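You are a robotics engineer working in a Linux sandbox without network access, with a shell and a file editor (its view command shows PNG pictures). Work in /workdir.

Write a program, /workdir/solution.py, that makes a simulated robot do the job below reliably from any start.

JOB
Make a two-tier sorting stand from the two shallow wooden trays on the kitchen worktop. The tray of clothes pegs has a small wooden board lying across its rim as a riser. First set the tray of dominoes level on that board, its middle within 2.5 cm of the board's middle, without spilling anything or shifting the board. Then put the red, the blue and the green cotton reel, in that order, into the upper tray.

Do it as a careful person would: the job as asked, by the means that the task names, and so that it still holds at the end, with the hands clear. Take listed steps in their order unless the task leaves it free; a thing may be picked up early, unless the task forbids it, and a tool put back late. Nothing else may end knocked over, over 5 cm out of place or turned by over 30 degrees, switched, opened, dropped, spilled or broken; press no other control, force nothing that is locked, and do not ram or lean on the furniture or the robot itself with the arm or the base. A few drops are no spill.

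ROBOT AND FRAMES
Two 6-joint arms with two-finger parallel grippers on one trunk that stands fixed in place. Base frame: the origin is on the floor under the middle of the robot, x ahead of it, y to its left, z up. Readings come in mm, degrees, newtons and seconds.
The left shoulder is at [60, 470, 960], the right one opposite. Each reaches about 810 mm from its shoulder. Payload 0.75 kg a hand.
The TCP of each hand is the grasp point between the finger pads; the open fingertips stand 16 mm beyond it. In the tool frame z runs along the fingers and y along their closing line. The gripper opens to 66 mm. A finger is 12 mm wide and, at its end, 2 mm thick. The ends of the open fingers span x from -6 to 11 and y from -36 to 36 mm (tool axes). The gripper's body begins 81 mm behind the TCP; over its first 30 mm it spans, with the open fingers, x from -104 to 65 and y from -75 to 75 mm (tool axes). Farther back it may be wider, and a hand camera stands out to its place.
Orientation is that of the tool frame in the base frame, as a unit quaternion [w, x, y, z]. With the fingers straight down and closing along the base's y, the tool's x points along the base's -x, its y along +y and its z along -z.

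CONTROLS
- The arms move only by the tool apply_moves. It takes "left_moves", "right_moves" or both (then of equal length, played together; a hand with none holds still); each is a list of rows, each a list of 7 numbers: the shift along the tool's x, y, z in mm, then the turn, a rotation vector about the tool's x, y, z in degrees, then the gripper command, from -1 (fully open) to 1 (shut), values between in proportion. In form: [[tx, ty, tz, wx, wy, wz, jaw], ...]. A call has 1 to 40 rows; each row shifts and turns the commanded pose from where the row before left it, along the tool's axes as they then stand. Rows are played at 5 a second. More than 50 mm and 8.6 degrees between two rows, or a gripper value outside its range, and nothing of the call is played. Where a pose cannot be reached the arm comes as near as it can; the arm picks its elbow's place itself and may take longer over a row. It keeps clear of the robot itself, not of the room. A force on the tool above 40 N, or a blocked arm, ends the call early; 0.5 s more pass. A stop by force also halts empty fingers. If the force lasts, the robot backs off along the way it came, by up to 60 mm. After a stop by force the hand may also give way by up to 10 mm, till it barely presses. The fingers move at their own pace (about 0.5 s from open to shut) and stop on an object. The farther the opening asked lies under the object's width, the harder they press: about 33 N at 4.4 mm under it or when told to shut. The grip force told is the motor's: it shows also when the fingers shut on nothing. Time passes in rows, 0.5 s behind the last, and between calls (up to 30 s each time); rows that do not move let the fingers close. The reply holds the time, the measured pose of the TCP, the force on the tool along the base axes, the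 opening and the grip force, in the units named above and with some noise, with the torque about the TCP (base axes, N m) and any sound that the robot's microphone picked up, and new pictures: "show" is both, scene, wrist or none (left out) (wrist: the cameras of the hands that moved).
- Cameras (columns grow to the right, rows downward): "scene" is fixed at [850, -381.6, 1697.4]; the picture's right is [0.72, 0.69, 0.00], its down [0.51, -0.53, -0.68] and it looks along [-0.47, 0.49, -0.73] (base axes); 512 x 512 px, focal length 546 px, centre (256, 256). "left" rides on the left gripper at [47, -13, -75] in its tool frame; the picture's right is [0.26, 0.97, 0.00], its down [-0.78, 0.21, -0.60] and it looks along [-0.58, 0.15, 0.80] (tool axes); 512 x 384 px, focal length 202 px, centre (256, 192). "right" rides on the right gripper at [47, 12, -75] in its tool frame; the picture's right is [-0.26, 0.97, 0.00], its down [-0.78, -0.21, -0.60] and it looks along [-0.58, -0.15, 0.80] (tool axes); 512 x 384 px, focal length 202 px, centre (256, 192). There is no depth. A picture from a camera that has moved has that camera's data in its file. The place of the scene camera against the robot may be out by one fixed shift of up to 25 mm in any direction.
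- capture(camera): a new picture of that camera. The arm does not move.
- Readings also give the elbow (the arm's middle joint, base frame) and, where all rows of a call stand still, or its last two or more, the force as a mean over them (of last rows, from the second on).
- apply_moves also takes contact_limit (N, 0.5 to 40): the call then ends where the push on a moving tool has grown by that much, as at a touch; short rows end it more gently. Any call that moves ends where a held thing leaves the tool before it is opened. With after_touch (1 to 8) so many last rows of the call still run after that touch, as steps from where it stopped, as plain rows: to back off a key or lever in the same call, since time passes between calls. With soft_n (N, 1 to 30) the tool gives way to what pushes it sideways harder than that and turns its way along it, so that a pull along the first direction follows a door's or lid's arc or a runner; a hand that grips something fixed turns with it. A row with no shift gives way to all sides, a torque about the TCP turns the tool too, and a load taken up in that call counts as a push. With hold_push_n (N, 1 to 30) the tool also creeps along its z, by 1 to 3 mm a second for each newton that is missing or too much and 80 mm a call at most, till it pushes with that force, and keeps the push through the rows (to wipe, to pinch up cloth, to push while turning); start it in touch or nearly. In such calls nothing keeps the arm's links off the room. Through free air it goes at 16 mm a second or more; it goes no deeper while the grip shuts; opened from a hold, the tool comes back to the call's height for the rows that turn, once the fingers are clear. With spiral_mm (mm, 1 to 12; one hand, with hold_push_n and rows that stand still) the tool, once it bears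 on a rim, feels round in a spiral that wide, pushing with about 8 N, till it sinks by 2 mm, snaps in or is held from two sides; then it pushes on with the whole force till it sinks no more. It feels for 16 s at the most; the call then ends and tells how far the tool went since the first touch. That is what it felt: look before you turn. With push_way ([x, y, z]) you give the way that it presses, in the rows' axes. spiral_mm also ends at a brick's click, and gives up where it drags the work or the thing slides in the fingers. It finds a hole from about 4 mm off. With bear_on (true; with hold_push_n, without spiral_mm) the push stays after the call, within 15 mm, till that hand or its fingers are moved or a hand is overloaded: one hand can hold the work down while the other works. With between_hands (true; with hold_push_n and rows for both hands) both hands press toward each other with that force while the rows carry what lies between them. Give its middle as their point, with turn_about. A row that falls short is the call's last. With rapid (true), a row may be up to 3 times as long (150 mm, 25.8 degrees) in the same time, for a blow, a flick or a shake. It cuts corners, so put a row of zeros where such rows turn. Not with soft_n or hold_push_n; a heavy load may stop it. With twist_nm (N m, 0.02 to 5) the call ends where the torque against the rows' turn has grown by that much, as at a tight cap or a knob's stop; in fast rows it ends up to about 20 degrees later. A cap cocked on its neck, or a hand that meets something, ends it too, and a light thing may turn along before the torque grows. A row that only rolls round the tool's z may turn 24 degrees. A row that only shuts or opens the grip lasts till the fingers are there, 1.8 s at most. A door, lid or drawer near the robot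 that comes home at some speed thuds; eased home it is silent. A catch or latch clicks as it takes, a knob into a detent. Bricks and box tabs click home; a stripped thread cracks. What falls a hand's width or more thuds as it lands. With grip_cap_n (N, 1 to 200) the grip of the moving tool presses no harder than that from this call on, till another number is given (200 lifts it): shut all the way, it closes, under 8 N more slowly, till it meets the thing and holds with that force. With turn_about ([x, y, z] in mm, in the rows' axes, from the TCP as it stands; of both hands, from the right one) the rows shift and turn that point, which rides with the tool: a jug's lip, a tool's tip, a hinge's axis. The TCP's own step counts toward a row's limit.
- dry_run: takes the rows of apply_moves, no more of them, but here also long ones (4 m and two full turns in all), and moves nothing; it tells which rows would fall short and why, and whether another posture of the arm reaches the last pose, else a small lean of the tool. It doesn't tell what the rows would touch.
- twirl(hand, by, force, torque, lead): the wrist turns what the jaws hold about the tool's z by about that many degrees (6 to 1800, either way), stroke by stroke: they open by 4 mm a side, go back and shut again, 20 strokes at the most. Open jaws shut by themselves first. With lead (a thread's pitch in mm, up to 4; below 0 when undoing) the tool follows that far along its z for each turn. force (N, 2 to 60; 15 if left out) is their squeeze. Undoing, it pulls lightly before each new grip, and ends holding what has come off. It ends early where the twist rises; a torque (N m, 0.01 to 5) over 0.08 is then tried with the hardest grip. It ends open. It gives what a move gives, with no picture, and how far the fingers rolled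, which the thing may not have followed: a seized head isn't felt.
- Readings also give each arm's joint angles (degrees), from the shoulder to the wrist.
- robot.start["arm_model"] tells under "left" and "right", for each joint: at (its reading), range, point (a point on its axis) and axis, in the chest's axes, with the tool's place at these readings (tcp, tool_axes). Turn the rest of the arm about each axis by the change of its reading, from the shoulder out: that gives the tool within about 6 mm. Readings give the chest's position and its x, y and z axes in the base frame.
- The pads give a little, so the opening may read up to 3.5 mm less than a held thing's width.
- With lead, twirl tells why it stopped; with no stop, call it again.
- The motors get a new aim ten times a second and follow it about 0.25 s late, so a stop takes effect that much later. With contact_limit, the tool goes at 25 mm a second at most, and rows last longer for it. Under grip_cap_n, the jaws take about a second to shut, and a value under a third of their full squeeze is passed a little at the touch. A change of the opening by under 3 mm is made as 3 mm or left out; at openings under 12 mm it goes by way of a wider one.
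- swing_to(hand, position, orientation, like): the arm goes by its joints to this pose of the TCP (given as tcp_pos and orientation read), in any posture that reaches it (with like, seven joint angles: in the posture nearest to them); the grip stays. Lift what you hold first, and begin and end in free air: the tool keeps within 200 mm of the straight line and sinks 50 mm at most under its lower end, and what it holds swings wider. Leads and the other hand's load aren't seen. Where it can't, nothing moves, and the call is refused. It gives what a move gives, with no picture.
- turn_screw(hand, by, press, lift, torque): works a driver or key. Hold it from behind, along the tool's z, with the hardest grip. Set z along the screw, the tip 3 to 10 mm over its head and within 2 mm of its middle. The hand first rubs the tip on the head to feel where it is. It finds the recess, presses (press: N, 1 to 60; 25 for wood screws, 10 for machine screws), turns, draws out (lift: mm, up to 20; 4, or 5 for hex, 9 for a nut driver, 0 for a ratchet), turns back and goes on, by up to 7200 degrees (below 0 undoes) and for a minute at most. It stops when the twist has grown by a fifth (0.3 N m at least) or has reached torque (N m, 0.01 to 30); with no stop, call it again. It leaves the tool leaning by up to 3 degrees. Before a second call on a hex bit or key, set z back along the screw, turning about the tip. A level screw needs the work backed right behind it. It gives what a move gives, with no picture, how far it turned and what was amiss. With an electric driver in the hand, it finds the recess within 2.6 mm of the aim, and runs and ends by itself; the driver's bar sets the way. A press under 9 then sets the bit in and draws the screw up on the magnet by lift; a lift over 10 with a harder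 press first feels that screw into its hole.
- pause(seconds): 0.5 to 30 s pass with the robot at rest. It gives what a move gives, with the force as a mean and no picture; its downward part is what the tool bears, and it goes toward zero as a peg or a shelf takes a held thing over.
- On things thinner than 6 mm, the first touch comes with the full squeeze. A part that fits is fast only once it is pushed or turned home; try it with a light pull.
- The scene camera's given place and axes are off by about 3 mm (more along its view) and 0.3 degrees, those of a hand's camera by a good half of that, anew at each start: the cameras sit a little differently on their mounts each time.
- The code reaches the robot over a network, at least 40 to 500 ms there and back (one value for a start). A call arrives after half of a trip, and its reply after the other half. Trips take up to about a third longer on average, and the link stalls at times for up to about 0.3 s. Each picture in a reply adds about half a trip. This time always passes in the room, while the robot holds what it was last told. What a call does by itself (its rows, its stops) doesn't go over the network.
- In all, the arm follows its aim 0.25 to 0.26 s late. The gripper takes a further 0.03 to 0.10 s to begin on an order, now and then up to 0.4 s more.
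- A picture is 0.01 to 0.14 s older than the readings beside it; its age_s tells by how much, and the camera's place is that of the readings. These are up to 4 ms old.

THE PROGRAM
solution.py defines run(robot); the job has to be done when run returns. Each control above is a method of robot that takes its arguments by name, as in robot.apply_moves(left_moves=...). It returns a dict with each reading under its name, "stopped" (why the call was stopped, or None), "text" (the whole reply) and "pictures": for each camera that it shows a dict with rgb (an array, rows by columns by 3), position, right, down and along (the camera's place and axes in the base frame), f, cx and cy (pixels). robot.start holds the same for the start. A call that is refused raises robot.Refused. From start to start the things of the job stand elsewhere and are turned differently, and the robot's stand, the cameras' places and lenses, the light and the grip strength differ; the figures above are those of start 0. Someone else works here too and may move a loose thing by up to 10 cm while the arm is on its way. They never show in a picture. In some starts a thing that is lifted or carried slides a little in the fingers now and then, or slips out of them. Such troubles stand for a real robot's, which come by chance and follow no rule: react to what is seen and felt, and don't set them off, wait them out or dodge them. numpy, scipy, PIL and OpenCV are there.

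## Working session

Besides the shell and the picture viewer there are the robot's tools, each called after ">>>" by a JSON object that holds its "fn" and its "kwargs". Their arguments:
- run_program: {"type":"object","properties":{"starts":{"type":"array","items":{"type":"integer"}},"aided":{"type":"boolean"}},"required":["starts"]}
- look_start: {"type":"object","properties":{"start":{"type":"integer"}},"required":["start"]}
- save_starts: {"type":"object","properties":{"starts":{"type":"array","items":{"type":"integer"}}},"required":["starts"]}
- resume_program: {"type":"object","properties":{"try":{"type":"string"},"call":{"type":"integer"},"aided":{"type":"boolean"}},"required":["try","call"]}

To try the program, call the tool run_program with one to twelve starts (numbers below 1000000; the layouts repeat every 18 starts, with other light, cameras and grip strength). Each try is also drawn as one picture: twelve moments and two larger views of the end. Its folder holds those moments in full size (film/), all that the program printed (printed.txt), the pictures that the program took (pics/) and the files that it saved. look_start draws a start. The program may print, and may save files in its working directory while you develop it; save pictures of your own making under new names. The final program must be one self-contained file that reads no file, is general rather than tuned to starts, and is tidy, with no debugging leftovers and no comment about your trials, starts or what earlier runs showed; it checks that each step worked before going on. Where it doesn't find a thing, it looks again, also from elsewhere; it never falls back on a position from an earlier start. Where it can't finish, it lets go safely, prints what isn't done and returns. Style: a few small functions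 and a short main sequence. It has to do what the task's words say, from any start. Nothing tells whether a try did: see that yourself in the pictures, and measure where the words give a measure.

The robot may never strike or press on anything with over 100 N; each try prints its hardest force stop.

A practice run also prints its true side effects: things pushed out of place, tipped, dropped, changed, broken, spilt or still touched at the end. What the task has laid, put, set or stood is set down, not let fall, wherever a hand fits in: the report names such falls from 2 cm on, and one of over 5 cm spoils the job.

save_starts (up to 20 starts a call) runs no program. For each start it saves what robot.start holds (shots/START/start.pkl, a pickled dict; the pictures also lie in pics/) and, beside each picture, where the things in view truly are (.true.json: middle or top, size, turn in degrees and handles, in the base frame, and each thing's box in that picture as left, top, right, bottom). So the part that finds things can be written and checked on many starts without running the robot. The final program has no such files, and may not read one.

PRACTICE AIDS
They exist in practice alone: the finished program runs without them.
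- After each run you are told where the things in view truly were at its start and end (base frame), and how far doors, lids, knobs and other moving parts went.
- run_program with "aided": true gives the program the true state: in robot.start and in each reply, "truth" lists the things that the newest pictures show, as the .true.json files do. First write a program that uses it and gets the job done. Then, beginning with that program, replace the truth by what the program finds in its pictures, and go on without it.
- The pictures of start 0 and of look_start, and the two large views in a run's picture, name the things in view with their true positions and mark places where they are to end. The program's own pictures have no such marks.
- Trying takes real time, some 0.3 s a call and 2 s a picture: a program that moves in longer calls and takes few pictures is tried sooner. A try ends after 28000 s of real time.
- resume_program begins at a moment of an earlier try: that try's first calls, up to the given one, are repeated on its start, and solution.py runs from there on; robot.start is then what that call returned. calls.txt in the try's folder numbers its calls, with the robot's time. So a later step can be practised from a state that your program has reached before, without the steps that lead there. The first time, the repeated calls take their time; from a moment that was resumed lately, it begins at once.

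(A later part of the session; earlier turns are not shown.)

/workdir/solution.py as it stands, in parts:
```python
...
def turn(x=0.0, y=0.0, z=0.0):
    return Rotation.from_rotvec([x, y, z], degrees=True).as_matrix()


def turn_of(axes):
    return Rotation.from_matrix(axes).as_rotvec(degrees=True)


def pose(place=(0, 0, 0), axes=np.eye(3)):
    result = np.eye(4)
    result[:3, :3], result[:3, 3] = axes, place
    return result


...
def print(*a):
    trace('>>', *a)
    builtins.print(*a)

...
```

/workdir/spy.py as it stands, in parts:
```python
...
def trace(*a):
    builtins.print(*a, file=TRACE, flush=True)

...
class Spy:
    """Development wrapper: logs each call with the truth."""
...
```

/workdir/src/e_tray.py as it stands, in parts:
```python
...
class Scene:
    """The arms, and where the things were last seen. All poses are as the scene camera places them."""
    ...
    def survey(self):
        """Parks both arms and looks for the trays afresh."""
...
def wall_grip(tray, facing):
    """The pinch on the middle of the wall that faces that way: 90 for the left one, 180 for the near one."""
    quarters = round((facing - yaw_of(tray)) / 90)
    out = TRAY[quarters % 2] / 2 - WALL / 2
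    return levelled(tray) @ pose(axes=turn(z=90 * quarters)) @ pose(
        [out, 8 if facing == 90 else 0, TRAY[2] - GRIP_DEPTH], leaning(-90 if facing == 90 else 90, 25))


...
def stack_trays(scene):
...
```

```bash
cd /workdir && ls -la . src runs && cat src/a_geometry.py src/b_vision.py
```

```text
.:
total 100
drwxr-xr-x  8 agent agent  4096 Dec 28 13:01 .
drwxr-xr-x 22 root  root   4096 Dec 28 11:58 ..
-rw-r--r--  1 agent agent   608 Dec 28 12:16 ch.py
drwxr-xr-x  2 agent agent  4096 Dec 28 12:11 dbg
-rw-r--r--  1 agent agent  1556 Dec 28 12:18 dev.py
-rw-r--r--  1 agent agent  2155 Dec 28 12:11 exp_base.py
-rw-r--r--  1 agent agent   514 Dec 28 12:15 mont.py
drwxr-xr-x  2 agent agent  4096 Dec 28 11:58 pics
drwxr-xr-x  6 agent agent  4096 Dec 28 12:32 runs
drwxr-xr-x 40 agent agent  4096 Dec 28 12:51 shots
-rw-r--r--  1 agent agent 17072 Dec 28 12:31 solution.py
-rw-r--r--  1 agent agent  2443 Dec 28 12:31 spy.py
drwxr-xr-x  2 agent agent  4096 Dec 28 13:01 src
drwxr-xr-x  3 agent agent  4096 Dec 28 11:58 start0
-rw-r--r--  1 agent agent   413 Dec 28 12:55 t1.py
-rw-r--r--  1 agent agent  1274 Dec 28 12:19 t2.py
-rw-r--r--  1 agent agent  1177 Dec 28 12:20 t3.py
-rw-r--r--  1 agent agent  1340 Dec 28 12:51 t4.py
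-rw-r--r--  1 agent agent   830 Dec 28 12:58 t5.py
-rw-r--r--  1 agent agent   698 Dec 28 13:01 t6.py
-rw-r--r--  1 agent agent   850 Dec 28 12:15 top.py

runs:
total 24
drwxr-xr-x 6 agent agent 4096 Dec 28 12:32 .
drwxr-xr-x 8 agent agent 4096 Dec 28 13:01 ..
drwxr-xr-x 4 agent agent 4096 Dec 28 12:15 002_start3
drwxr-xr-x 4 agent agent 4096 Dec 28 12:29 003_start3
drwxr-xr-x 4 agent agent 4096 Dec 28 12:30 003_start8
drwxr-xr-x 4 agent agent 4096 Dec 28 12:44 004_start8

src:
total 44
drwxr-xr-x 2 agent agent 4096 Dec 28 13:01 .
drwxr-xr-x 8 agent agent 4096 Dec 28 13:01 ..
-rw-r--r-- 1 agent agent 4028 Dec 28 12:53 a_geometry.py
-rw-r--r-- 1 agent agent 7305 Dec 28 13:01 b_vision.py
-rw-r--r-- 1 agent agent 2246 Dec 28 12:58 c_reels.py
-rw-r--r-- 1 agent agent 6178 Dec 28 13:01 d_arm.py
-rw-r--r-- 1 agent agent 7880 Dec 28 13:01 e_tray.py
-rw-r--r-- 1 agent agent 3266 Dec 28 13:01 f_place.py
import itertools

import cv2
import numpy as np
from scipy.spatial.transform import Rotation

# Lengths are in mm and angles in degrees. A pose is a 4 x 4 matrix; the origin of a thing is the middle of its foot.
WORKTOP = 905.0
TRAY = np.array([240.0, 200.0, 60.0])
PEG_TRAY = np.array([260.0, 200.0, 60.0])
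BOARD = np.array([140.0, 220.0, 16.0])
BEVEL = np.array([2.0, 2.0, 1.0])
WALL, FLOOR, DOMINO = 7.0, 5.0, 8.0
REEL_RADIUS, REEL_HEIGHT = 15.0, 38.0
UP = np.array([0.0, 0.0, 1.0])


# ---------------------------------------------------------------- geometry

def turn(x=0.0, y=0.0, z=0.0):
    return Rotation.from_rotvec([x, y, z], degrees=True).as_matrix()


def turn_of(axes):
    return Rotation.from_matrix(axes).as_rotvec(degrees=True)


def pose(place=(0, 0, 0), axes=np.eye(3)):
    result = np.eye(4)
    result[:3, :3], result[:3, 3] = axes, place
    return result


def moved(frame, shift=(0, 0, 0), rotation=(0, 0, 0)):
    """The pose shifted along the base axes and turned about its own origin."""
    return pose(frame[:3, 3] + shift, turn(*rotation) @ frame[:3, :3])


def carry(frame, points):
    return np.asarray(points) @ frame[:3, :3].T + frame[:3, 3]


def distance(one, other):
    """The level distance between two poses."""
    return np.linalg.norm(one[:2, 3] - other[:2, 3])


def yaw_of(frame):
    return np.degrees(np.arctan2(frame[1, 0], frame[0, 0]))


def tilt_of(frame):
    return np.degrees(np.arccos(np.clip(frame[2, 2], -1, 1)))


def levelled(frame):
    return pose(frame[:3, 3], turn(z=yaw_of(frame)))


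def unit(vectors):
    return vectors / (np.linalg.norm(vectors, axis=-1, keepdims=True) + 1e-9)


def grid(*axes):
    return np.array(list(itertools.product(*axes)), float)


def slab(size, foot=0.0):
    return [np.array([[-size[0] / 2, -size[1] / 2, foot], [size[0] / 2, size[1] / 2, foot + size[2]]])]


def tray_boxes(size):
    x, y, z = size[0] / 2, size[1] / 2, size[2]
    walls = [[[-x, -y, 0], [WALL - x, y, z]], [[x - WALL, -y, 0], [x, y, z]],
             [[-x, -y, 0], [x, WALL - y, z]], [[-x, y - WALL, 0], [x, y, z]]]
    return [np.array(wall) for wall in walls] + slab([size[0], size[1], FLOOR])


def edge_points(box, rings=(0, 1), posts=True, spacing=6.0):
    """Points along the edges of a box, each with the direction of its edge."""
    points = []
    for axis in range(3 if posts else 2):
        ticks = [[box[0][i], box[1][i]] for i in range(3)]
        ticks[2] = [box[k][2] for k in rings]
        ticks[axis] = np.arange(box[0][axis] + 8, box[1][axis] - 7, spacing)
        points += [[*point, *np.eye(3)[axis]] for point in grid(*ticks)]
    return np.array(points)


def tray_shape(size):
    inner = slab(size - [2 * WALL, 2 * WALL, 0])[0]
    return tray_boxes(size), np.vstack([edge_points(slab(size)[0]), edge_points(inner, rings=(1,), posts=False)])


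def base_shape():
    """The peg tray with the board on it. The board's edges are rounded off."""
    boxes, edges = tray_shape(PEG_TRAY)
    board = slab(BOARD - BEVEL, PEG_TRAY[2])
    return boxes + board, np.vstack([edges, edge_points(board[0], rings=(1,), posts=False)])


# A shape is a list of solid boxes and an array of edge points.
TRAY_SHAPE = tray_shape(TRAY)
BASE_SHAPE = base_shape()
RISER_TOP = PEG_TRAY[2] + BOARD[2]


def first_hits(bodies, eye, rays):
    """How far each ray runs before it meets one of the (shape, pose) bodies, and whether it lands on a top face."""
    depth, on_top = np.full(len(rays), np.inf), np.zeros(len(rays), bool)
    for (boxes, _), frame in bodies:
        start, way = (eye - frame[:3, 3]) @ frame[:3, :3], rays @ frame[:3, :3] + 1e-12
        for box in boxes:
            low, high = (box[0] - start) / way, (box[1] - start) / way
            enter = np.minimum(low, high)
            near = enter.max(1)
            hit = (near > 0) & (near < np.maximum(low, high).min(1)) & (near < depth)
            depth[hit], on_top[hit] = near[hit], (enter.argmax(1) == 2)[hit] & (box[1][2] - box[0][2] > FLOOR + 1)
    return depth, on_top


# ---------------------------------------------------------------- pictures

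class View:
    """A picture with its camera."""

    def __init__(self, picture, correction=np.eye(4)):
        self.eye = carry(correction, picture['position'])
        self.axes = correction[:3, :3] @ np.array([picture['right'], picture['down'], picture['along']]).T
        self.focal = picture['f']
        self.centre = np.array([picture['cx'], picture['cy']]) - 0.5
        self.rgb = np.asarray(picture['rgb'], np.float32)
        self.logs = np.log(cv2.GaussianBlur(self.rgb, (0, 0), 0.7) + 12)
        self.yellow = self.rgb @ np.float32([1, 1, -2])

    def project(self, points):
        local = (points - self.eye) @ self.axes
        return self.centre + self.focal * local[..., :2] / np.maximum(local[..., 2:], 1.0)

    def rays(self, pixels):
        flat = (pixels - self.centre) / self.focal
        return unit(np.concatenate([flat, np.ones_like(flat[..., :1])], -1) @ self.axes.T)

    def inside(self, pixels, margin=3):
        return np.all((pixels > margin) & (pixels < np.array(self.rgb.shape[1::-1]) - 1 - margin), -1)

    def scale(self, point):
        """Pixels per mm at that point."""
        return self.focal / np.linalg.norm(point - self.eye)


def sample(image, pixels):
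    flat = np.ascontiguousarray(pixels, np.float32).reshape(-1, pixels.shape[-2], 2)
    parts = [cv2.remap(image, flat[i:i + 30000], None, cv2.INTER_LINEAR, borderMode=cv2.BORDER_REPLICATE)
             for i in range(0, len(flat), 30000)]
    return np.concatenate(parts).reshape(pixels.shape[:-1] + image.shape[2:])


def visible_edges(view, shape, frame, others):
    """The edge points that the camera sees, and for each the way in the picture in which the wood gets paler."""
    points = carry(frame, shape[1][:, :3])
    pixels = view.project(points)
    along = unit(view.project(points + shape[1][:, 3:] @ frame[:3, :3].T) - pixels)
    across = along[:, ::-1] * [1, -1]
    far = np.linalg.norm(points - view.eye, axis=1)
    step = across * (view.focal / far)[:, None] * 0.6
    rank, nearest = [], np.inf
    for side in (1, -1):
        depth, on_top = first_hits([(shape, frame), *others], view.eye, view.rays(pixels + side * step))
        rank.append(np.isfinite(depth) + on_top * 1.0)
        nearest = np.minimum(nearest, depth)
    sign = np.sign(rank[0] - rank[1])
    keep = (sign != 0) & (abs(nearest - far) < 5) & view.inside(pixels)
    return shape[1][keep, :3], (across * sign[:, None])[keep]


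def edge_offsets(view, pixels, normals, reach):
    """For each point the offset along its normal of the best edge within reach, and that edge's strength."""
    steps = np.arange(-reach - 1.5, reach + 1.6, 0.5)
    line = pixels[:, None] + steps[:, None] * normals[:, None]
    beside = (normals[:, ::-1] * [1, -1])[:, None]
    colours = np.mean([sample(view.rgb, line + k * beside) for k in (-1, 0, 1)], 0)
    change = colours[:, 4:] - colours[:, :-4]
    rise = change @ [1, 1, -2]
    strength = np.where(rise > 0, np.sqrt(abs(rise) * np.linalg.norm(change, axis=2)), 0)
    steps = steps[2:-2]
    peak = (strength[:, 1:-1] >= strength[:, :-2]) & (strength[:, 1:-1] > strength[:, 2:])
    merit = np.sqrt(strength[:, 1:-1]) * peak * np.exp(-0.5 * (steps[1:-1] / reach) ** 2)
    best, rows = merit.argmax(1) + 1, np.arange(len(pixels))
    before, at, after = (strength[rows, best + k] for k in (-1, 0, 1))
    fraction = np.clip(0.5 * (before - after) / (before - 2 * at + after - 1e-6), -0.5, 0.5)
    return steps[best] + 0.5 * fraction, at * (merit.max(1) > 0)


def refine(view, shape, guess, others, slack):
    """Draws the pose onto the picture's edges. slack is how far the guess may be out: x, y, z and the turns about
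    them. Gives the pose, the share of the unhidden edge points that fit it, and their number."""
    frame, total = guess, np.zeros(6)
    for reach in (8, 6, 4, 3, 2, 2):
        points, normals = visible_edges(view, shape, frame, others)
        if len(points) < 20:
            return guess, 0.0, 0
        reach = max(2, round(reach * view.scale(frame[:3, 3])))
        pixels = view.project(carry(frame, points))
        offsets, strength = edge_offsets(view, pixels, normals, reach)
        slopes = np.array([((view.project(carry(moved(frame, d[:3], d[3:]), points)) - pixels) * normals).sum(1) / 0.1
                           for d in np.eye(6) * 0.1]).T
        step, prior = np.zeros(6), np.diag(16 / np.square(slack))
        for _ in range(5):
            weight = np.minimum(strength / 25, 1) / (1 + ((offsets - slopes @ step) / (0.25 * reach)) ** 2)
            step = np.linalg.solve(slopes.T * weight @ slopes + prior, slopes.T @ (weight * offsets) - prior @ total)
        frame, total = moved(frame, step[:3], step[3:]), total + step
    fitting = (abs(offsets - slopes @ step) < 1) & (strength > 5)
    unhidden = sample(view.rgb, pixels + 1.5 * normals).max(1) > 65
    return frame, (fitting & unhidden).sum() / max(unhidden.sum(), 1), int((fitting & unhidden).sum())


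def candidates(view, shape, guess, others, span, yaws, step):
    """Scored shifts and turns of the guess at which the shape's edges match the picture, the best first."""
    blur = step * view.scale(guess[:3, 3])
    smooth = cv2.GaussianBlur(view.yellow, (0, 0), 0.4 * blur)
    ticks = np.arange(-span, span + 1, step)
    shifts, found = grid(ticks, ticks, [0]), []
    for yaw in yaws:
        frame = moved(guess, rotation=(0, 0, yaw))
        points, normals = (part[::int(step / 2.5)] for part in visible_edges(view, shape, frame, others))
        if len(points) < 10:
            continue
        pixels = view.project(carry(frame, points) + shifts[:, None])
        rise = sample(smooth, pixels + 0.6 * blur * normals) - sample(smooth, pixels - 0.6 * blur * normals)
        score = (np.clip(rise / 30, -0.5, 1) * view.inside(pixels)).sum(1).reshape(len(ticks), -1) / (len(points) + 10)
        peaks = np.flatnonzero(score >= cv2.dilate(score, np.ones((3, 3))))
        found += [(score.flat[i], moved(frame, shifts[i])) for i in peaks[np.argsort(-score.flat[peaks])[:4]]]
    return sorted(found, key=lambda item: -item[0])


def best_fit(fits):
    return max(fits, key=lambda fit: fit[1] ** 2 * fit[2], default=(None, 0.0, 0))


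def locate(view, shape, guess, others=(), span=20, yaws=(0,), slack=(30, 30, 10, 0.3, 0.3, 10)):
    """The best fit of the shape near the guess."""
    starts = candidates(view, shape, guess, others, span, yaws, 5.0)[:4]
    return best_fit([refine(view, shape, start, others, slack) for _, start in starts])


def search(view, shape, others=()):
    """The best fit of the shape anywhere on the worktop within the arms' reach."""
    found = []
    for x, y in grid([350, 550], range(-200, 601, 200)):
        found += candidates(view, shape, pose([x, y, WORKTOP]), (), 100, range(-80, 91, 10), 10.0)
    starts = []
    for _, start in sorted(found, key=lambda item: -item[0]):
        if (len(starts) < 6 and all(distance(start, other) > 180 for _, other in others)
                and all(distance(start, other) > 25 or abs(yaw_of(start) - yaw_of(other)) > 15 for other in starts)):
            starts.append(start)
    return best_fit([locate(view, shape, start, others, 25, (-10, -5, 0, 5, 10)) for start in starts])
```

```bash
cd /workdir && cat src/c_reels.py src/d_arm.py
```

```text
# ---------------------------------------------------------------- reels in pictures

HUES = {'red': 3.0, 'blue': -108.0, 'green': 124.0}
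WOOD_HUE = 50.0


def hue_map(view, hue, spread=0.8):
    """How surely each pixel has that hue, an angle in the plane of log(red / green) and log(green / blue)."""
    chroma = view.logs[..., :2] - view.logs[..., 1:]
    pale = (view.logs.mean(2) > 4.5) & (np.linalg.norm(chroma, axis=2) < 0.22)
    if pale.sum() > 1000:
        chroma = chroma - np.median(chroma[pale], 0) * 0.7
    local = chroma @ turn(z=hue)[:2, :2].astype(np.float32)
    return np.clip((local[..., 0] - abs(local[..., 1]) / spread - 0.03) / 0.08, 0, 1) * (view.rgb.max(2) > 30)


def circle(radius, count):
    angles = np.arange(count) * 2 * np.pi / count
    return radius * np.stack([np.cos(angles), np.sin(angles), 0 * angles], 1)


def standing_scores(view, colour, feet):
    """How well a standing reel of that colour at each of these places matches: a wooden disc over darker thread."""
    def look(image, offsets):
        return sample(image, view.project(feet[:, None] + offsets))

    top = REEL_HEIGHT * UP
    toward = unit((view.eye - feet) * [1, 1, 0])
    body = np.stack([13 * toward @ turn(z=side) + height * UP for side, height in grid([-35, 0, 35], [8, 15, 22])], 1)
    disc = np.vstack([circle(9, 6), [0, 0, 0]]) + top
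    light = view.logs.mean(2)
    darker = np.clip((look(light, disc).mean(1, keepdims=True) - look(light, body)) / 0.3, 0, 1)
    thread = (look(hue_map(view, HUES[colour]), body) * darker).mean(1)
    rise = look(view.yellow, circle(12, 12) + top) - look(view.yellow, circle(19, 12) + top)
    wood = look(hue_map(view, WOOD_HUE, 0.6), disc).mean(1)
    return thread * wood * np.clip(rise / 40, 0, 1).mean(1) * view.inside(view.project(feet + top))


def spot_reel(view, colour, around, span):
    """The likeliest place of the reel within span of a point at the height of its foot, and the match."""
    ticks = np.arange(-span, span + 1, 3.0)
    feet = around + grid(ticks, ticks, [0])
    scores = standing_scores(view, colour, feet)
    near = np.linalg.norm(feet - feet[scores.argmax()], axis=1) < 10
    return np.average(feet[near], 0, scores[near] ** 4 + 1e-12), scores.max()


# ---------------------------------------------------------------- arms

DOWN = np.diag([-1.0, 1.0, -1.0])
WIDE = 66.0
SHOULDERS = {'left': np.array([60.0, 470.0, 960.0]), 'right': np.array([60.0, -470.0, 960.0])}
WRIST_BACK, WRIST_REACH = 200.0, 595.0
TRAVEL_HEIGHT = WORKTOP + RISER_TOP + TRAY[2] + 75


def leaning(heading, lean):
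    """Tool axes with the fingers down, but leaning toward that heading, and closing across it."""
    return turn(z=heading) @ turn(y=-lean) @ DOWN


def drawn_back(frame, length):
    return frame @ pose([0, 0, -length])


class Arm:
    """One arm. Its moves are steered by its readings, and its readings are put right by what its camera sees."""

    def __init__(self, robot, side):
        self.robot, self.side = robot, side
        self.offset, self.skew = np.zeros(3), np.eye(3)
        self.width = WIDE
        self.note(robot.start)
        self.aim = self.read

    def note(self, reply):
        w, x, y, z = reply[self.side + '_orientation']
        self.read = pose(reply[self.side + '_tcp_pos'], Rotation.from_quat([x, y, z, w]).as_matrix())
        self.opening = reply[self.side + '_opening']
        self.squeeze = reply[self.side + '_finger_force']
        self.joints = reply[self.side + '_joint angles']
        self.stopped = reply['stopped']

    @property
    def tool(self):
        return moved(self.read, self.offset) @ pose(axes=self.skew)

    def from_shoulder(self, point):
        return point - self.offset - SHOULDERS[self.side]

    def heading_to(self, point):
        way = self.from_shoulder(point)
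        return np.degrees(np.arctan2(way[1], way[0]))

    def stretch(self, goal):
        return np.linalg.norm(self.from_shoulder(carry(goal, [0, 0, -WRIST_BACK]))) - WRIST_REACH

    def within_reach(self, goal):
        """The pose drawn toward the shoulder, at its height, till the arm can get there."""
        while self.stretch(goal) > 0:
            goal = moved(goal, -5 * unit(self.from_shoulder(carry(goal, [0, 0, -WRIST_BACK])) * [1, 1, 0]))
        return goal

    def view(self):
        reply = self.robot.capture(camera=self.side)
        self.note(reply)
        return View(reply['pictures'][self.side], self.tool @ np.linalg.inv(self.read))

    def align(self, shape, frame, others):
        """Finds the true pose of the hand from how its camera sees a thing of known pose."""
        view, tcp = self.view(), self.tool[:3, 3]
        fits = []
        for tilt in ([0, 0], [3, 0], [-3, 0], [0, 3], [0, -3]):
            guess = pose(tcp, turn(*tilt)) @ moved(frame, -tcp)
            fits.append(locate(view, shape, guess, others, 35, (-6, -3, 0, 3, 6), (20, 20, 15, 3, 3, 5)))
            if fits[-1][1] > 0.9 and fits[-1][2] > 100:
                break
        seen, share, count = best_fit(fits)
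        if share < 0.7 or count < 70:
            return False
        tool = frame @ np.linalg.inv(seen) @ self.tool
        self.offset, self.skew = tool[:3, 3] - self.read[:3, 3], self.read[:3, :3].T @ tool[:3, :3]
        trace('align', self.side, '%.2f' % share, count, len(fits), 'offset', self.offset, 'skew', turn_of(self.skew))
        return True

    def play(self, rows, **options):
        jaw = 1 - 2 * self.width / WIDE
        rows = [[*map(float, row), float(jaw)] for row in rows]
        self.note(self.robot.apply_moves(**{self.side + '_moves': rows}, **options))

    def fingers(self, width):
        self.width = width
        self.play(np.zeros((3, 6)))

    def glide(self, shift, rotation=(0, 0, 0), speed=150, **options):
        """Shifts and turns the commanded pose in base axes, easing in and out. False where it was stopped."""
        count = int(np.clip(np.ceil(5 * max(np.linalg.norm(shift), 6 * np.linalg.norm(rotation)) / speed), 2, 39))
        shares = np.linspace(0, 1, count + 1)
        path = [moved(self.aim, np.multiply(shift, s), np.multiply(rotation, s)) for s in shares ** 2 * (3 - 2 * shares)]
        steps = [np.linalg.inv(a) @ b for a, b in zip(path, path[1:])]
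        self.play([[*step[:3, 3], *turn_of(step[:3, :3])] for step in steps], **options)
        self.aim = pose(self.read[:3, 3], path[-1][:3, :3]) if self.stopped else path[-1]
        return not self.stopped

    def miss(self, goal):
        return goal[:3, 3] - self.tool[:3, 3], turn_of(goal[:3, :3] @ self.tool[:3, :3].T)

    def go(self, goal, within=8.0, **options):
        """Goes to the pose and makes up for what the soft joints leave of the way. False where it was stopped."""
        for _ in range(3):
            if not self.glide(*self.miss(goal), **options):
                return False
            if np.linalg.norm(self.miss(goal)[0]) < within:
                break
        return True

    def travel(self, goal, within=8.0):
        """Goes up, across above the stand, and down to the pose."""
        def raised(frame):
            return self.within_reach(moved(frame, max(0, TRAVEL_HEIGHT + self.offset[2] - frame[2, 3]) * UP))

        for stage in (raised(self.tool), raised(goal)):
            if np.linalg.norm(self.miss(stage)[0]) > 15 and not self.go(stage, 15):
                return False
        return np.linalg.norm(self.miss(goal)[0]) < within or self.go(goal, within)

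    def lookout(self, point, heading, leans=(0, 10, 20, 30, 40)):
        """A pose from which the hand's camera has a whole tray at that point in view above the fingers."""
        aside = 40 if self.side == 'left' else -40
        poses = [pose(point, leaning(heading, lean)) @ pose([85, aside, -215]) for lean in leans]
        return self.within_reach(next((frame for frame in poses if self.stretch(frame) < 0), poses[-1]))

    def park(self):
        goal = pose(SHOULDERS[self.side] + [220, 0, 210], DOWN)
        if self.tool[2, 3] < TRAVEL_HEIGHT - 15:
            self.go(self.within_reach(moved(self.tool, (TRAVEL_HEIGHT - self.tool[2, 3]) * UP)), 15)
        x, y, z, w = Rotation.from_matrix(goal[:3, :3]).as_quat()
        self.note(self.robot.swing_to(hand=self.side, position=goal[:3, 3].tolist(), orientation=[w, x, y, z],
                                      like=self.joints))
        self.aim = self.read if self.stopped else goal
```

```bash
cd /workdir && cat src/e_tray.py src/f_place.py spy.py dev.py t6.py mont.py
```

```text
# ---------------------------------------------------------------- the scene

class Scene:
    """The arms, and where the things were last seen. All poses are as the scene camera places them."""

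    def __init__(self, robot):
        self.robot = robot
        self.left, self.right = Arm(robot, 'left'), Arm(robot, 'right')
        self.base = self.tray = None
        self.reels = {}

    def view(self):
        return View(self.robot.capture(camera='scene')['pictures']['scene'])

    def survey(self):
        """Parks both arms and looks for the trays afresh."""
        self.left.park()
        self.right.park()
        view = self.view()
        self.base = trusted(search(view, BASE_SHAPE))
        self.tray = None if self.base is None else trusted(search(view, TRAY_SHAPE, [(BASE_SHAPE, self.base)]))
        return self.tray is not None

    def follow(self):
        """Looks whether the standing trays are still where they were, and finds them again if not."""
        view = self.view()
        tray = trusted(refind(view, TRAY_SHAPE, self.tray, [(BASE_SHAPE, self.base)]))
        self.tray = self.tray if tray is None else tray
        self.follow_base(view)
        return tray is not None

    def follow_base(self, view):
        base = trusted(refind(view, BASE_SHAPE, self.base, [(TRAY_SHAPE, self.tray)]))
        self.base = self.base if base is None else base
        trace('follow base', None if base is None else base[:3, 3], 'tray', self.tray[:3, 3], turn_of(self.tray[:3, :3]))

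    def seat(self):
        """Where the domino tray is to stand: in the middle of the board and square to it."""
        quarters = round((yaw_of(self.tray) - yaw_of(self.base)) / 90)
        return pose(self.base[:3, 3] + RISER_TOP * UP, turn(z=yaw_of(self.base) + 90 * quarters))

    def is_up(self):
        return self.tray[2, 3] > self.base[2, 3] + RISER_TOP / 2


def trusted(fit):
    frame, share, count = fit
    trace('   fit %.2f %d' % (share, count))
    return frame if share > 0.6 and count > 60 else None


def refind(view, shape, last, others):
    """The best fit at the last known pose or, unless that is beyond doubt, anywhere around it."""
    slack = (40, 40, 1.5, 0.3, 0.3, 20)
    fit = refine(view, shape, last, others, slack)
    if fit[1] > 0.85 and fit[2] > 120:
        return fit
    return best_fit([fit, locate(view, shape, last, others, 120, range(-40, 41, 5), slack)])


# ---------------------------------------------------------------- the domino tray

GRIP_DEPTH = 22.0
DROOP_TORQUE = 230.0  # degrees that the pinched tray hangs down, times the squeeze in N


def wall_grip(tray, facing):
    """The pinch on the middle of the wall that faces that way: 90 for the left one, 180 for the near one."""
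    quarters = round((facing - yaw_of(tray)) / 90)
    out = TRAY[quarters % 2] / 2 - WALL / 2
    return levelled(tray) @ pose(axes=turn(z=90 * quarters)) @ pose(
        [out, 8 if facing == 90 else 0, TRAY[2] - GRIP_DEPTH], leaning(-90 if facing == 90 else 90, 25))


def holds_wall(arm):
    return 2 < arm.opening < 14


def take_tray(scene, facing):
    """Pinches a wall of the standing domino tray with the left hand."""
    arm = scene.left
    arm.width = 40
    arm.travel(arm.lookout(scene.tray[:3, 3] + 30 * UP, 0), 15)
    if not (scene.follow() and arm.align(TRAY_SHAPE, scene.tray, [(BASE_SHAPE, scene.base)])):
        return False
    for _ in range(3):
        grip = wall_grip(scene.tray, facing)
        arm.travel(drawn_back(grip, 70), 4)
        scene.follow()
        if distance(grip, wall_grip(scene.tray, facing)) < 6:
            break
    else:
        return False
    arm.go(grip, 2.5, speed=50, contact_limit=20)
    if np.linalg.norm(arm.miss(grip)[0]) < 8:
        arm.fingers(0)
        if holds_wall(arm):
            return True
    let_go(arm, 40)
    return False


def let_go(arm, width):
    arm.fingers(width)
    arm.go(arm.within_reach(drawn_back(arm.tool, 75)), 15, speed=80)


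def side_step(scene):
    """The shift that leaves a finger's room, and little more, between the standing tray and the board."""
    corners = carry(np.linalg.inv(scene.base) @ scene.tray, grid(*slab(TRAY)[0].T))
    side = np.sign(corners[:, 1].mean())
    gap = (side * corners[:, 1]).min() - BOARD[1] / 2
    return side * scene.base[:3, 1] * np.clip(27 - gap, -10, 60)


def draw_forward(scene):
    """Slides the tray forward by its near wall till it is abreast of the peg tray, away from the things at the back."""
    arm = scene.left
    if take_tray(scene, 180):
        start, aside = arm.tool, side_step(scene)
        shift = aside + [scene.base[0, 3] - scene.tray[0, 3], 0, 0]
        if arm.go(moved(start, aside), 6, speed=40):
            arm.go(moved(start, shift), 6, speed=60)
        scene.tray = moved(scene.tray, (arm.tool - start)[:3, 3] * [1, 1, 0])
        let_go(arm, 40)


def held_tray(scene, hold):
    """Sees how the carried tray hangs in the hand. Gives its pose against the tool, or None if it isn't seen there."""
    view = scene.view()
    seen = trusted(locate(view, TRAY_SHAPE, scene.left.tool @ hold, [(BASE_SHAPE, scene.base)], 20, (-4, 0, 4),
                          (15, 15, 6, 6, 6, 6)))
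    if seen is None:
        return None
    scene.tray = seen
    scene.follow_base(view)
    return np.linalg.inv(scene.left.tool) @ seen


def carry_tray(scene):
    """Lifts the pinched tray, keeps it level and brings it just above the middle of the board."""
    arm = scene.left
    hold = pose(axes=turn(x=-DROOP_TORQUE / max(arm.squeeze, 15))) @ np.linalg.inv(arm.tool) @ scene.tray

    def bring(goal, within, speed):
        return arm.go(goal @ np.linalg.inv(hold), within, speed=speed) and holds_wall(arm)

    start, stages = levelled(scene.tray), [lambda: moved(scene.seat(), 15 * UP)]
    if not scene.is_up():
        start = moved(start, side_step(scene))
        if not bring(moved(start, 10 * UP), 10, 30):
            return False
        stages = [lambda: moved(start, 35 * UP), lambda: moved(start, (RISER_TOP + 30) * UP),
                  lambda: moved(scene.seat(), 30 * UP)]
    for stage in stages:
        if not bring(stage(), 6, 60):
            return False
        seen = held_tray(scene, hold)
        hold = hold if seen is None else seen
    for _ in range(5):
        if not bring(moved(scene.seat(), 14 * UP), 3, 40):
            return False
        seen = held_tray(scene, hold)
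        hold = hold if seen is None else seen
        scene.tray = arm.tool @ hold
        if distance(scene.tray, scene.seat()) < 5 and tilt_of(scene.tray) < 3:
            break
    return True


def set_tray_down(scene, height):
    """Lowers the held tray till its foot is at that height, turning the hand back as the tray stops hanging in it."""
    arm = scene.left
    tool = arm.tool
    hanging = np.linalg.inv(scene.tray) @ tool
    tool = pose(tool[:3, 3], levelled(scene.tray)[:3, :3] @ hanging[:3, :3])
    tool = tool @ pose(axes=np.eye(3))
    along = unit(np.cross(tool[:3, 1], UP))
    goal = moved(tool, (height + hanging[2, 3] - tool[2, 3]) * UP, -along * np.degrees(np.arcsin(tool[2, 1])))
    arm.go(goal, 2.5, speed=25)
    scene.tray = pose([*scene.tray[:2, 3], height], turn(z=yaw_of(scene.tray)))
    let_go(arm, 30)


def stack_trays(scene):
    for _ in range(5):
        if not scene.is_up() and scene.tray[0, 3] > scene.base[0, 3] + 60:
            draw_forward(scene)
            continue
        if take_tray(scene, 90):
            if carry_tray(scene):
                set_tray_down(scene, scene.seat()[2, 3])
            else:
                let_go(scene.left, 40)
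        scene.left.park()
        if not scene.follow():
            scene.survey()
        trace('placed', distance(scene.tray, scene.seat()))
        if scene.is_up() and distance(scene.tray, scene.seat()) < 15:
            return True
    return False


# ---------------------------------------------------------------- the reels

REEL_GRIP = 29.0
REEL_OPENING = 48.0
REEL_SHAPE = (slab([28, 28, REEL_HEIGHT]), None)


def hand_points(width):
    """Points on the outside of the right hand, in tool axes: fingers, rail, front bracket and camera."""
    fingers = [[x, side * (width / 2 + y), z]
               for z, front, back, thick in ((16, -6, 11, 3), (0, -9, 13, 8), (-18, -13, 16, 14), (-36, -17, 20, 20),
                                             (-55, -22, 25, 26))
               for x in (front, back) for y in (0, thick) for side in (-1, 1)]
    return np.vstack([fingers, grid([-35, 0, 35], range(-75, 76, 15), [-81, -111]),
                      grid([-60, -85, -110], [-33, 0, 33], [-95, -130]), grid([40, 53], [0, 12, 25], [-70]),
                      grid([65], [0, 12, 25], [-80])])


def clearance(grip, bodies):
    """The least distance between the open hand and the bodies on its way in along its fingers."""
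    hand = hand_points(REEL_OPENING)
    points = carry(grip, np.vstack([hand - [0, 0, back] for back in (0, 12, 25, 45, 70)]))
    least = np.inf
    for (boxes, _), frame in bodies:
        local = (points - frame[:3, 3]) @ frame[:3, :3]
        for box in boxes:
            outside = np.maximum(box[0] - local, local - box[1])
            least = min(least, (np.linalg.norm(np.maximum(outside, 0), axis=1) + np.minimum(outside.max(1), 0)).min())
    return least


def best_grip(arm, points, lean, bodies):
    """The grip at one of these points that the arm reaches with most room round the hand, and that room."""
    options = []
    for point in points:
        ahead = arm.heading_to(point)
        for swerve in range(-30, 61, 10):
            grip = pose(point, leaning(ahead + swerve, lean))
            if max(arm.stretch(grip), arm.stretch(drawn_back(grip, 75))) < 0:
                room = min(clearance(grip, bodies), 14)
                options.append((room - 0.02 * abs(swerve) + 0.02 * np.linalg.norm(arm.from_shoulder(point)), room, grip))
    return max(options, key=lambda option: option[0], default=(0, -np.inf, None))[1:]


def obstacles(scene, colour):
    reels = [(REEL_SHAPE, frame) for name, frame in scene.reels.items() if name != colour]
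    return [(BASE_SHAPE, scene.base), (TRAY_SHAPE, scene.tray), *reels]


def tray_spots(scene, colour, height):
    """Free places for the grip above the dominoes in the upper tray, over the board."""
    spots = carry(scene.tray, grid(range(-60, 41, 20), range(-50, 51, 20), [FLOOR + DOMINO + height]))
    return [spot for spot in spots
            if all(distance(pose(spot), frame) > 45 for name, frame in scene.reels.items() if name != colour)]


def plan_grip(scene, colour):
    """The grip on the reel whose lean also serves for setting it into the tray."""
    bodies, plans = obstacles(scene, colour), []
    for lean in (25, 30, 20, 35):
        room, grip = best_grip(scene.right, [scene.reels[colour][:3, 3] + REEL_GRIP * UP], lean, bodies)
        there, put = best_grip(scene.right, tray_spots(scene, colour, REEL_GRIP), lean, bodies)
        plans.append((min(room, there), grip, room, there, put))
        if plans[-1][0] >= 12:
            break
    return max(plans, key=lambda plan: plan[0])


import pickle, builtins
np.set_printoptions(precision=1, suppress=True, linewidth=220)
TRACE = open('trace.txt', 'w')

def trace(*a):
    builtins.print(*a, file=TRACE, flush=True)

def print(*a):
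    trace('>>', *a)
    builtins.print(*a)

class Spy:
    """Development wrapper: logs each call with the truth."""
    def __init__(self, robot):
        self._r, self.start, self.Refused, self.n, self.truth, self.log = robot, robot.start, robot.Refused, 0, {}, []
        self._truth(robot.start)
    def _truth(self, r):
        tr = r.get('truth') or []
        for name in {t['name'] for t in tr}:
            self.truth[name] = [t for t in tr if t['name'] == name]
    def tray(self):
        t = self.truth.get('domino box')
        return '' if not t else 'TRAY %s yaw %d tilt %s' % (np.array(t[0]['centre']).astype(int), t[0]['yaw'] + 90, t[0]['tilt'])
    def reels(self):
        return ' '.join('%s%s' % (np.array(t['centre']).astype(int), 't%d' % t['tilt'] if t['tilt'] else '') for t in self.truth.get('cotton reel', []))
    def __getattr__(self, name):
        def call(**kw):
            r = getattr(self._r, name)(**kw)
            self.n += 1
            self._truth(r)
            self.log.append((self.n, name, {k: v for k, v in kw.items() if not k.endswith('moves')}, {k: v for k, v in r.items() if k not in ('pictures', 'text')}))
            side = kw.get('hand') or ('left' if 'left_moves' in kw else 'right' if 'right_moves' in kw else None)
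            if side and side + '_tcp_pos' in r:
                w, x, y, z = r[side + '_orientation']
                R = Rotation.from_quat([x, y, z, w]).as_matrix()
                extra = self.tray() if side == 'left' else self.reels()
                trace(' #%d %.0fs %s' % (self.n, r['time_s'], side[0]), np.round(r[side + '_tcp_pos']).astype(int), 'z', np.round(R[:, 2] * 57.3).astype(int), 'F', np.round(r[side + '_ft_force']).astype(int),
                      'op', r[side + '_opening'], round(r[side + '_finger_force']), r['stopped'] or '', extra)
                known = ('time_s', 'left', 'right', 'chest')
                for line in r['text'].split('\n'):
                    if not line.startswith(known): trace('      TEXT', line)
            else:
                trace(' #%d %s' % (self.n, name), kw.get('camera', ''), self.tray() if name == 'pause' else '')
            pickle.dump(self.log, open('log.pkl', 'wb'))
            return r
        return call
import pickle, json, glob, sys, time
import numpy as np, cv2
from mont import mont
for f in sorted(glob.glob('/workdir/src/[a-y]_*.py')):
    exec(compile(open(f).read(), f, 'exec'))
np.set_printoptions(precision=1, suppress=True, linewidth=200)
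def load_start(i):
    s=pickle.load(open(f'/workdir/shots/{i}/start.pkl','rb'))
    T={}
    for c in ['scene','left','right']:
        for t in json.load(open(f'/workdir/shots/{i}/pics/000_{c}.true.json'))['things']:
            T[(t['name'],tuple(t['centre']))]=t
    return s,list(T.values())
def true_poses(T):
    d=[t for t in T if t['name']=='domino box'][0]; b=[t for t in T if t['name']=='bare bread board'][0]
    return pose(np.array(d['centre'])-[0,0,30],turn(z=d['yaw']+90)), pose(np.array(b['centre'])-[0,0,68],turn(z=b['yaw']+90))
def draw(view, bodies, k=2, others=(), im=None):
    if im is None: im=cv2.resize(view.rgb.astype(np.uint8),None,fx=k,fy=k,interpolation=cv2.INTER_CUBIC)
    for j,(sh,fr) in enumerate(bodies):
        pts,nr=visible_edges(view,sh,fr,[b for i,b in enumerate(bodies) if i!=j]+list(others))
        if len(pts)==0: continue
        px=view.project(carry(fr,pts)); off,st=edge_offsets(view,px,nr,2)
        for p,o,s in zip(px,off,st):
            cv2.circle(im,tuple(np.round(((p+.5)*k-.5)*16).astype(int)),16,(0,255,0) if abs(o)<1 and s>5 else (255,0,0),-1,shift=4)
    return im
def load_pic(d,n,c):
    from PIL import Image
    p=json.load(open(f'{d}/pics/{n:03d}_{c}.json')); p['rgb']=np.array(Image.open(f'{d}/pics/{n:03d}_{c}.png').convert('RGB')); return p
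from dev import *
import dev
dev.trace=print
class R:
    def __init__(s,st): s.start=st
for i in range(18):
    s,T=load_start(i); D,B=true_poses(T)
    sc=Scene(R(s)); sc.base=B; sc.tray=moved(B,[0,0,76])
    sc.reels={c:pose(np.array(t['centre'])-[0,0,19]) for c,t in zip(HUES,[t for t in T if t['name']=='cotton reel'])}
    out=[]; t0=time.time()
    for c in HUES:
        m,g,a,b,put=plan_grip(sc,c)
        hd=lambda g: '%d/%d'%(np.degrees(np.arctan2(g[1,2],g[0,2])),round(180-tilt_of(g)))
        out.append('%s %.0f put %s %s %.0f'%(hd(g),a,(put-sc.tray)[:2,3].astype(int),hd(put),b))
        sc.reels[c]=pose(put[:3,3]-REEL_GRIP*UP)
    print(i,' | '.join(out),'%.1fs'%(time.time()-t0))
import sys, numpy as np
from PIL import Image
def mont(ims, cols, out):
    ims=[np.array(Image.open(i).convert('RGB')) if isinstance(i,str) else i for i in ims]
    h=max(i.shape[0] for i in ims); w=max(i.shape[1] for i in ims)
    rows=-(-len(ims)//cols)
    M=np.zeros((rows*h,cols*w,3),np.uint8)
    for k,i in enumerate(ims):
        M[k//cols*h:k//cols*h+i.shape[0],k%cols*w:k%cols*w+i.shape[1]]=i
    Image.fromarray(M).save(out)
if __name__=='__main__':
    mont(sys.argv[3:],int(sys.argv[1]),sys.argv[2])
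```

View /workdir/start0/pics/000_scene.png

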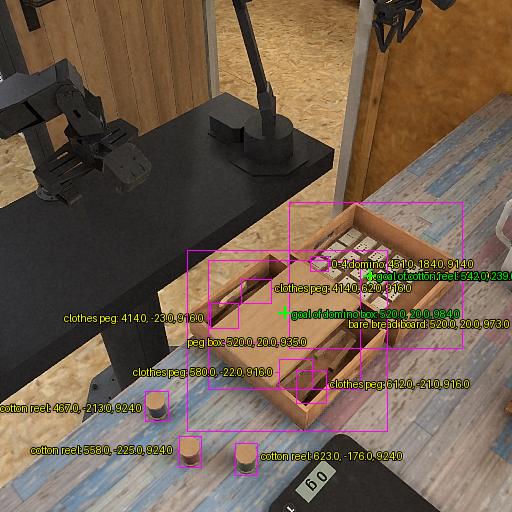

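```bash
cd /workdir && python3 -c "
import json
for t in json.load(open('shots/0/pics/000_scene.true.json'))['things']: print(t)
" | cut -c1-260 | head -50; nproc; tail -c 2500 solution.py
```

```text
{'name': 'domino box', 'centre': [542.0, 239.0, 935.0], 'size': [200.0, 240.0, 60.0], 'yaw': -90.0, 'tilt': 0, 'foot_top_z': [905.0, 965.0], 'handles': [[426.0, 239.0, 953.0], [659.0, 239.0, 953.0]], 'box': [289, 202, 462, 348]}
{'name': 'bare bread board', 'centre': [520.0, 20.0, 973.0], 'size': [220.0, 140.0, 16.0], 'yaw': -90.0, 'tilt': 0, 'foot_top_z': [965.0, 981.0], 'box': [208, 260, 360, 389]}
{'name': 'cotton reel', 'centre': [558.0, -225.0, 924.0], 'size': [30.0, 30.0, 38.0], 'yaw': -59.0, 'tilt': 0, 'foot_top_z': [905.0, 943.0], 'box': [179, 436, 201, 467]}
{'name': 'cotton reel', 'centre': [467.0, -213.0, 924.0], 'size': [30.0, 30.0, 38.0], 'yaw': 51.0, 'tilt': 0, 'foot_top_z': [905.0, 943.0], 'box': [145, 391, 168, 421]}
{'name': 'cotton reel', 'centre': [623.0, -176.0, 924.0], 'size': [30.0, 30.0, 38.0], 'yaw': -45.0, 'tilt': 0, 'foot_top_z': [905.0, 943.0], 'box': [235, 443, 257, 475]}
{'name': 'clothes peg', 'centre': [414.0, -23.0, 916.0], 'size': [72.0, 9.0, 11.0], 'yaw': -86.0, 'tilt': 0, 'foot_top_z': [910.0, 921.0], 'box': [210, 303, 238, 328]}
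{'name': 'clothes peg', 'centre': [440.0, -25.0, 916.0], 'size': [72.0, 9.0, 11.0], 'yaw': -86.0, 'tilt': 0, 'foot_top_z': [910.0, 921.0]}
{'name': 'clothes peg', 'centre': [469.0, -25.0, 916.0], 'size': [72.0, 9.0, 11.0], 'yaw': -94.0, 'tilt': 0, 'foot_top_z': [910.0, 921.0]}
{'name': 'clothes peg', 'centre': [414.0, 62.0, 916.0], 'size': [72.0, 9.0, 11.0], 'yaw': -95.0, 'tilt': 0, 'foot_top_z': [910.0, 921.0], 'box': [241, 279, 271, 303]}
{'name': 'clothes peg', 'centre': [500.0, -22.0, 916.0], 'size': [72.0, 9.0, 11.0], 'yaw': -93.0, 'tilt': 0, 'foot_top_z': [910.0, 921.0]}
{'name': 'clothes peg', 'centre': [469.0, 63.0, 916.0], 'size': [72.0, 9.0, 11.0], 'yaw': -96.0, 'tilt': 0, 'foot_top_z': [910.0, 921.0]}
{'name': 'peg box', 'centre': [520.0, 20.0, 935.0], 'size': [200.0, 260.0, 60.0], 'yaw': -90.0, 'tilt': 0, 'foot_top_z': [905.0, 965.0], 'handles': [[394.0, 20.0, 953.0], [647.0, 20.0, 953.0]], 'box': [187, 250, 387, 431]}
{'name': 'clothes peg', 'centre': [497.0, 65.0, 916.0], 'size': [72.0, 9.0, 11.0], 'yaw': -96.0, 'tilt': 0, 'foot_top_z': [910.0, 921.0]}
{'name': 'clothes peg', 'centre': [580.0, -22.0, 916.0], 'size': [72.0, 9.0, 11.0], 'yaw': -94.0, 'tilt': 0, 'foot_top_z': [910.0, 921.0], 'box': [279, 359, 312, 389]}
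{'name': '0-4 domino', 'centre': [451.0, 184.0, 914.0], 'size': [48.0, 24.0, 8.0], 'yaw': -90.0, 'tilt': 0, 'foot_top_z': [910.0, 918.0], 'box': [310, 256, 328, 271]}
{'name': 'clothes peg', 'centre': [612.0, -21.0, 916.0], 'size': [72.0, 9.0, 11.0], 'yaw': -88.0, 'tilt': 0, 'foot_top_z': [910.0, 921.0], 'box': [296, 370, 326, 403]}
2
 __getattr__(self, name):
        def call(**kw):
            r = getattr(self._r, name)(**kw)
            self.n += 1
            self._truth(r)
            self.log.append((self.n, name, {k: v for k, v in kw.items() if not k.endswith('moves')}, {k: v for k, v in r.items() if k not in ('pictures', 'text')}))
            side = kw.get('hand') or ('left' if 'left_moves' in kw else 'right' if 'right_moves' in kw else None)
            if side and side + '_tcp_pos' in r:
                w, x, y, z = r[side + '_orientation']
                R = Rotation.from_quat([x, y, z, w]).as_matrix()
                extra = self.tray() if side == 'left' else self.reels()
                trace(' #%d %.0fs %s' % (self.n, r['time_s'], side[0]), np.round(r[side + '_tcp_pos']).astype(int), 'z', np.round(R[:, 2] * 57.3).astype(int), 'F', np.round(r[side + '_ft_force']).astype(int),
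                      'op', r[side + '_opening'], round(r[side + '_finger_force']), r['stopped'] or '', extra)
                known = ('time_s', 'left', 'right', 'chest')
                for line in r['text'].split('\n'):
                    if not line.startswith(known): trace('      TEXT', line)
            else:
                trace(' #%d %s' % (self.n, name), kw.get('camera', ''), self.tray() if name == 'pause' else '')
            pickle.dump(self.log, open('log.pkl', 'wb'))
            return r
        return call

def run(robot):
    robot = Spy(robot)
    L = Arm(robot, 'left')
    L.swing(pose([300, 400, 1160], DOWN))
    for lean, depth in [(20, 23), (0, 23), (20, 31), (30, 31), (20, 10)]:
        robot.capture(camera='scene')
        t = robot.truth['domino box'][0]
        D = pose(np.array(t['centre']) - [0, 0, 30], turn(z=t['yaw'] + 90))
        G = D @ pose([-8, 96.5, 60 - depth], leaning(0, lean))
        trace('=====', lean, depth)
        L.width = 40
        L.go(moved(G, [0, 0, 100]))
        L.go(moved(G, [0, 0, 12]), within=2, speed=60)
        L.fingers(14)
        L.go(G, within=2, speed=60)
        L.fingers(0)
        L.go(moved(G, [0, 0, 70], [-9, 0, 0]), within=5, speed=40)
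        robot.pause(seconds=15)
        L.go(moved(G, [0, -60, 70], [-9, 0, 0]), within=9, speed=60)
        L.go(moved(G, [0, 0, 70], [-9, 0, 0]), within=9, speed=60)
        robot.capture(camera='left')
        robot.capture(camera='scene')
        L.go(moved(G, [0, 0, 15], [-7, 0, 0]), within=3, speed=40)
        L.go(G, within=3, speed=40)
        L.fingers(14)
        L.go(moved(G, [0, 0, 100]))
```

```bash
cd /workdir && cat > src/z_main.py <<'EOF'


def run(robot):
    scene = Scene(robot)
    if not scene.survey():
        print('Not done: the trays were not found.')
        return
    print('stacked', stack_trays(scene))
EOF
cat > build.sh <<'EOF'
#!/bin/bash
# dev build
cd /workdir
cat src/[a-y]_*.py spy.py src/z_main.py > solution.py
cat >> solution.py <<'EOT'


_run = run
def run(robot):
    import traceback
    try:
        _run(Spy(robot))
    except Exception:
        trace(traceback.format_exc()); raise
EOT
python3 -c "import ast;ast.parse(open('solution.py').read())"
EOF
chmod +x build.sh
python3 - <<'EOF'
import re
p='/workdir/src/e_tray.py'
s=open(p).read()
s=s.replace("    tool = tool @ pose(axes=np.eye(3))\n","")
open(p,'w').write(s)
EOF
./build.sh; cat > t7.py <<'EOF'
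from dev import *
import dev
D=pose([400,250,905])
for f in (90,180):
    g=wall_grip(D,f); print(f,'\n',g[:3,3]); print(np.round(g[:3,:3],2)*10)
g=wall_grip(D,90)
hold = pose(axes=turn(x=-230/30)) @ np.linalg.inv(g) @ D
print((g@hold)[:3,3], turn_of((g@hold)[:3,:3]))
EOF
python3 t7.py
```

```text
90 
 [392.  346.5 943. ]
[[-9.1  0.   4.2]
 [ 0.  10.   0. ]
 [-4.2  0.  -9.1]]
180 
 [283.5 250.  943. ]
[[ 0.  10.  -0. ]
 [ 9.1 -0.  -4.2]
 [-4.2  0.  -9.1]]
[405.3 255.9 893.6] [ 6.9 -0.   3.2]
```

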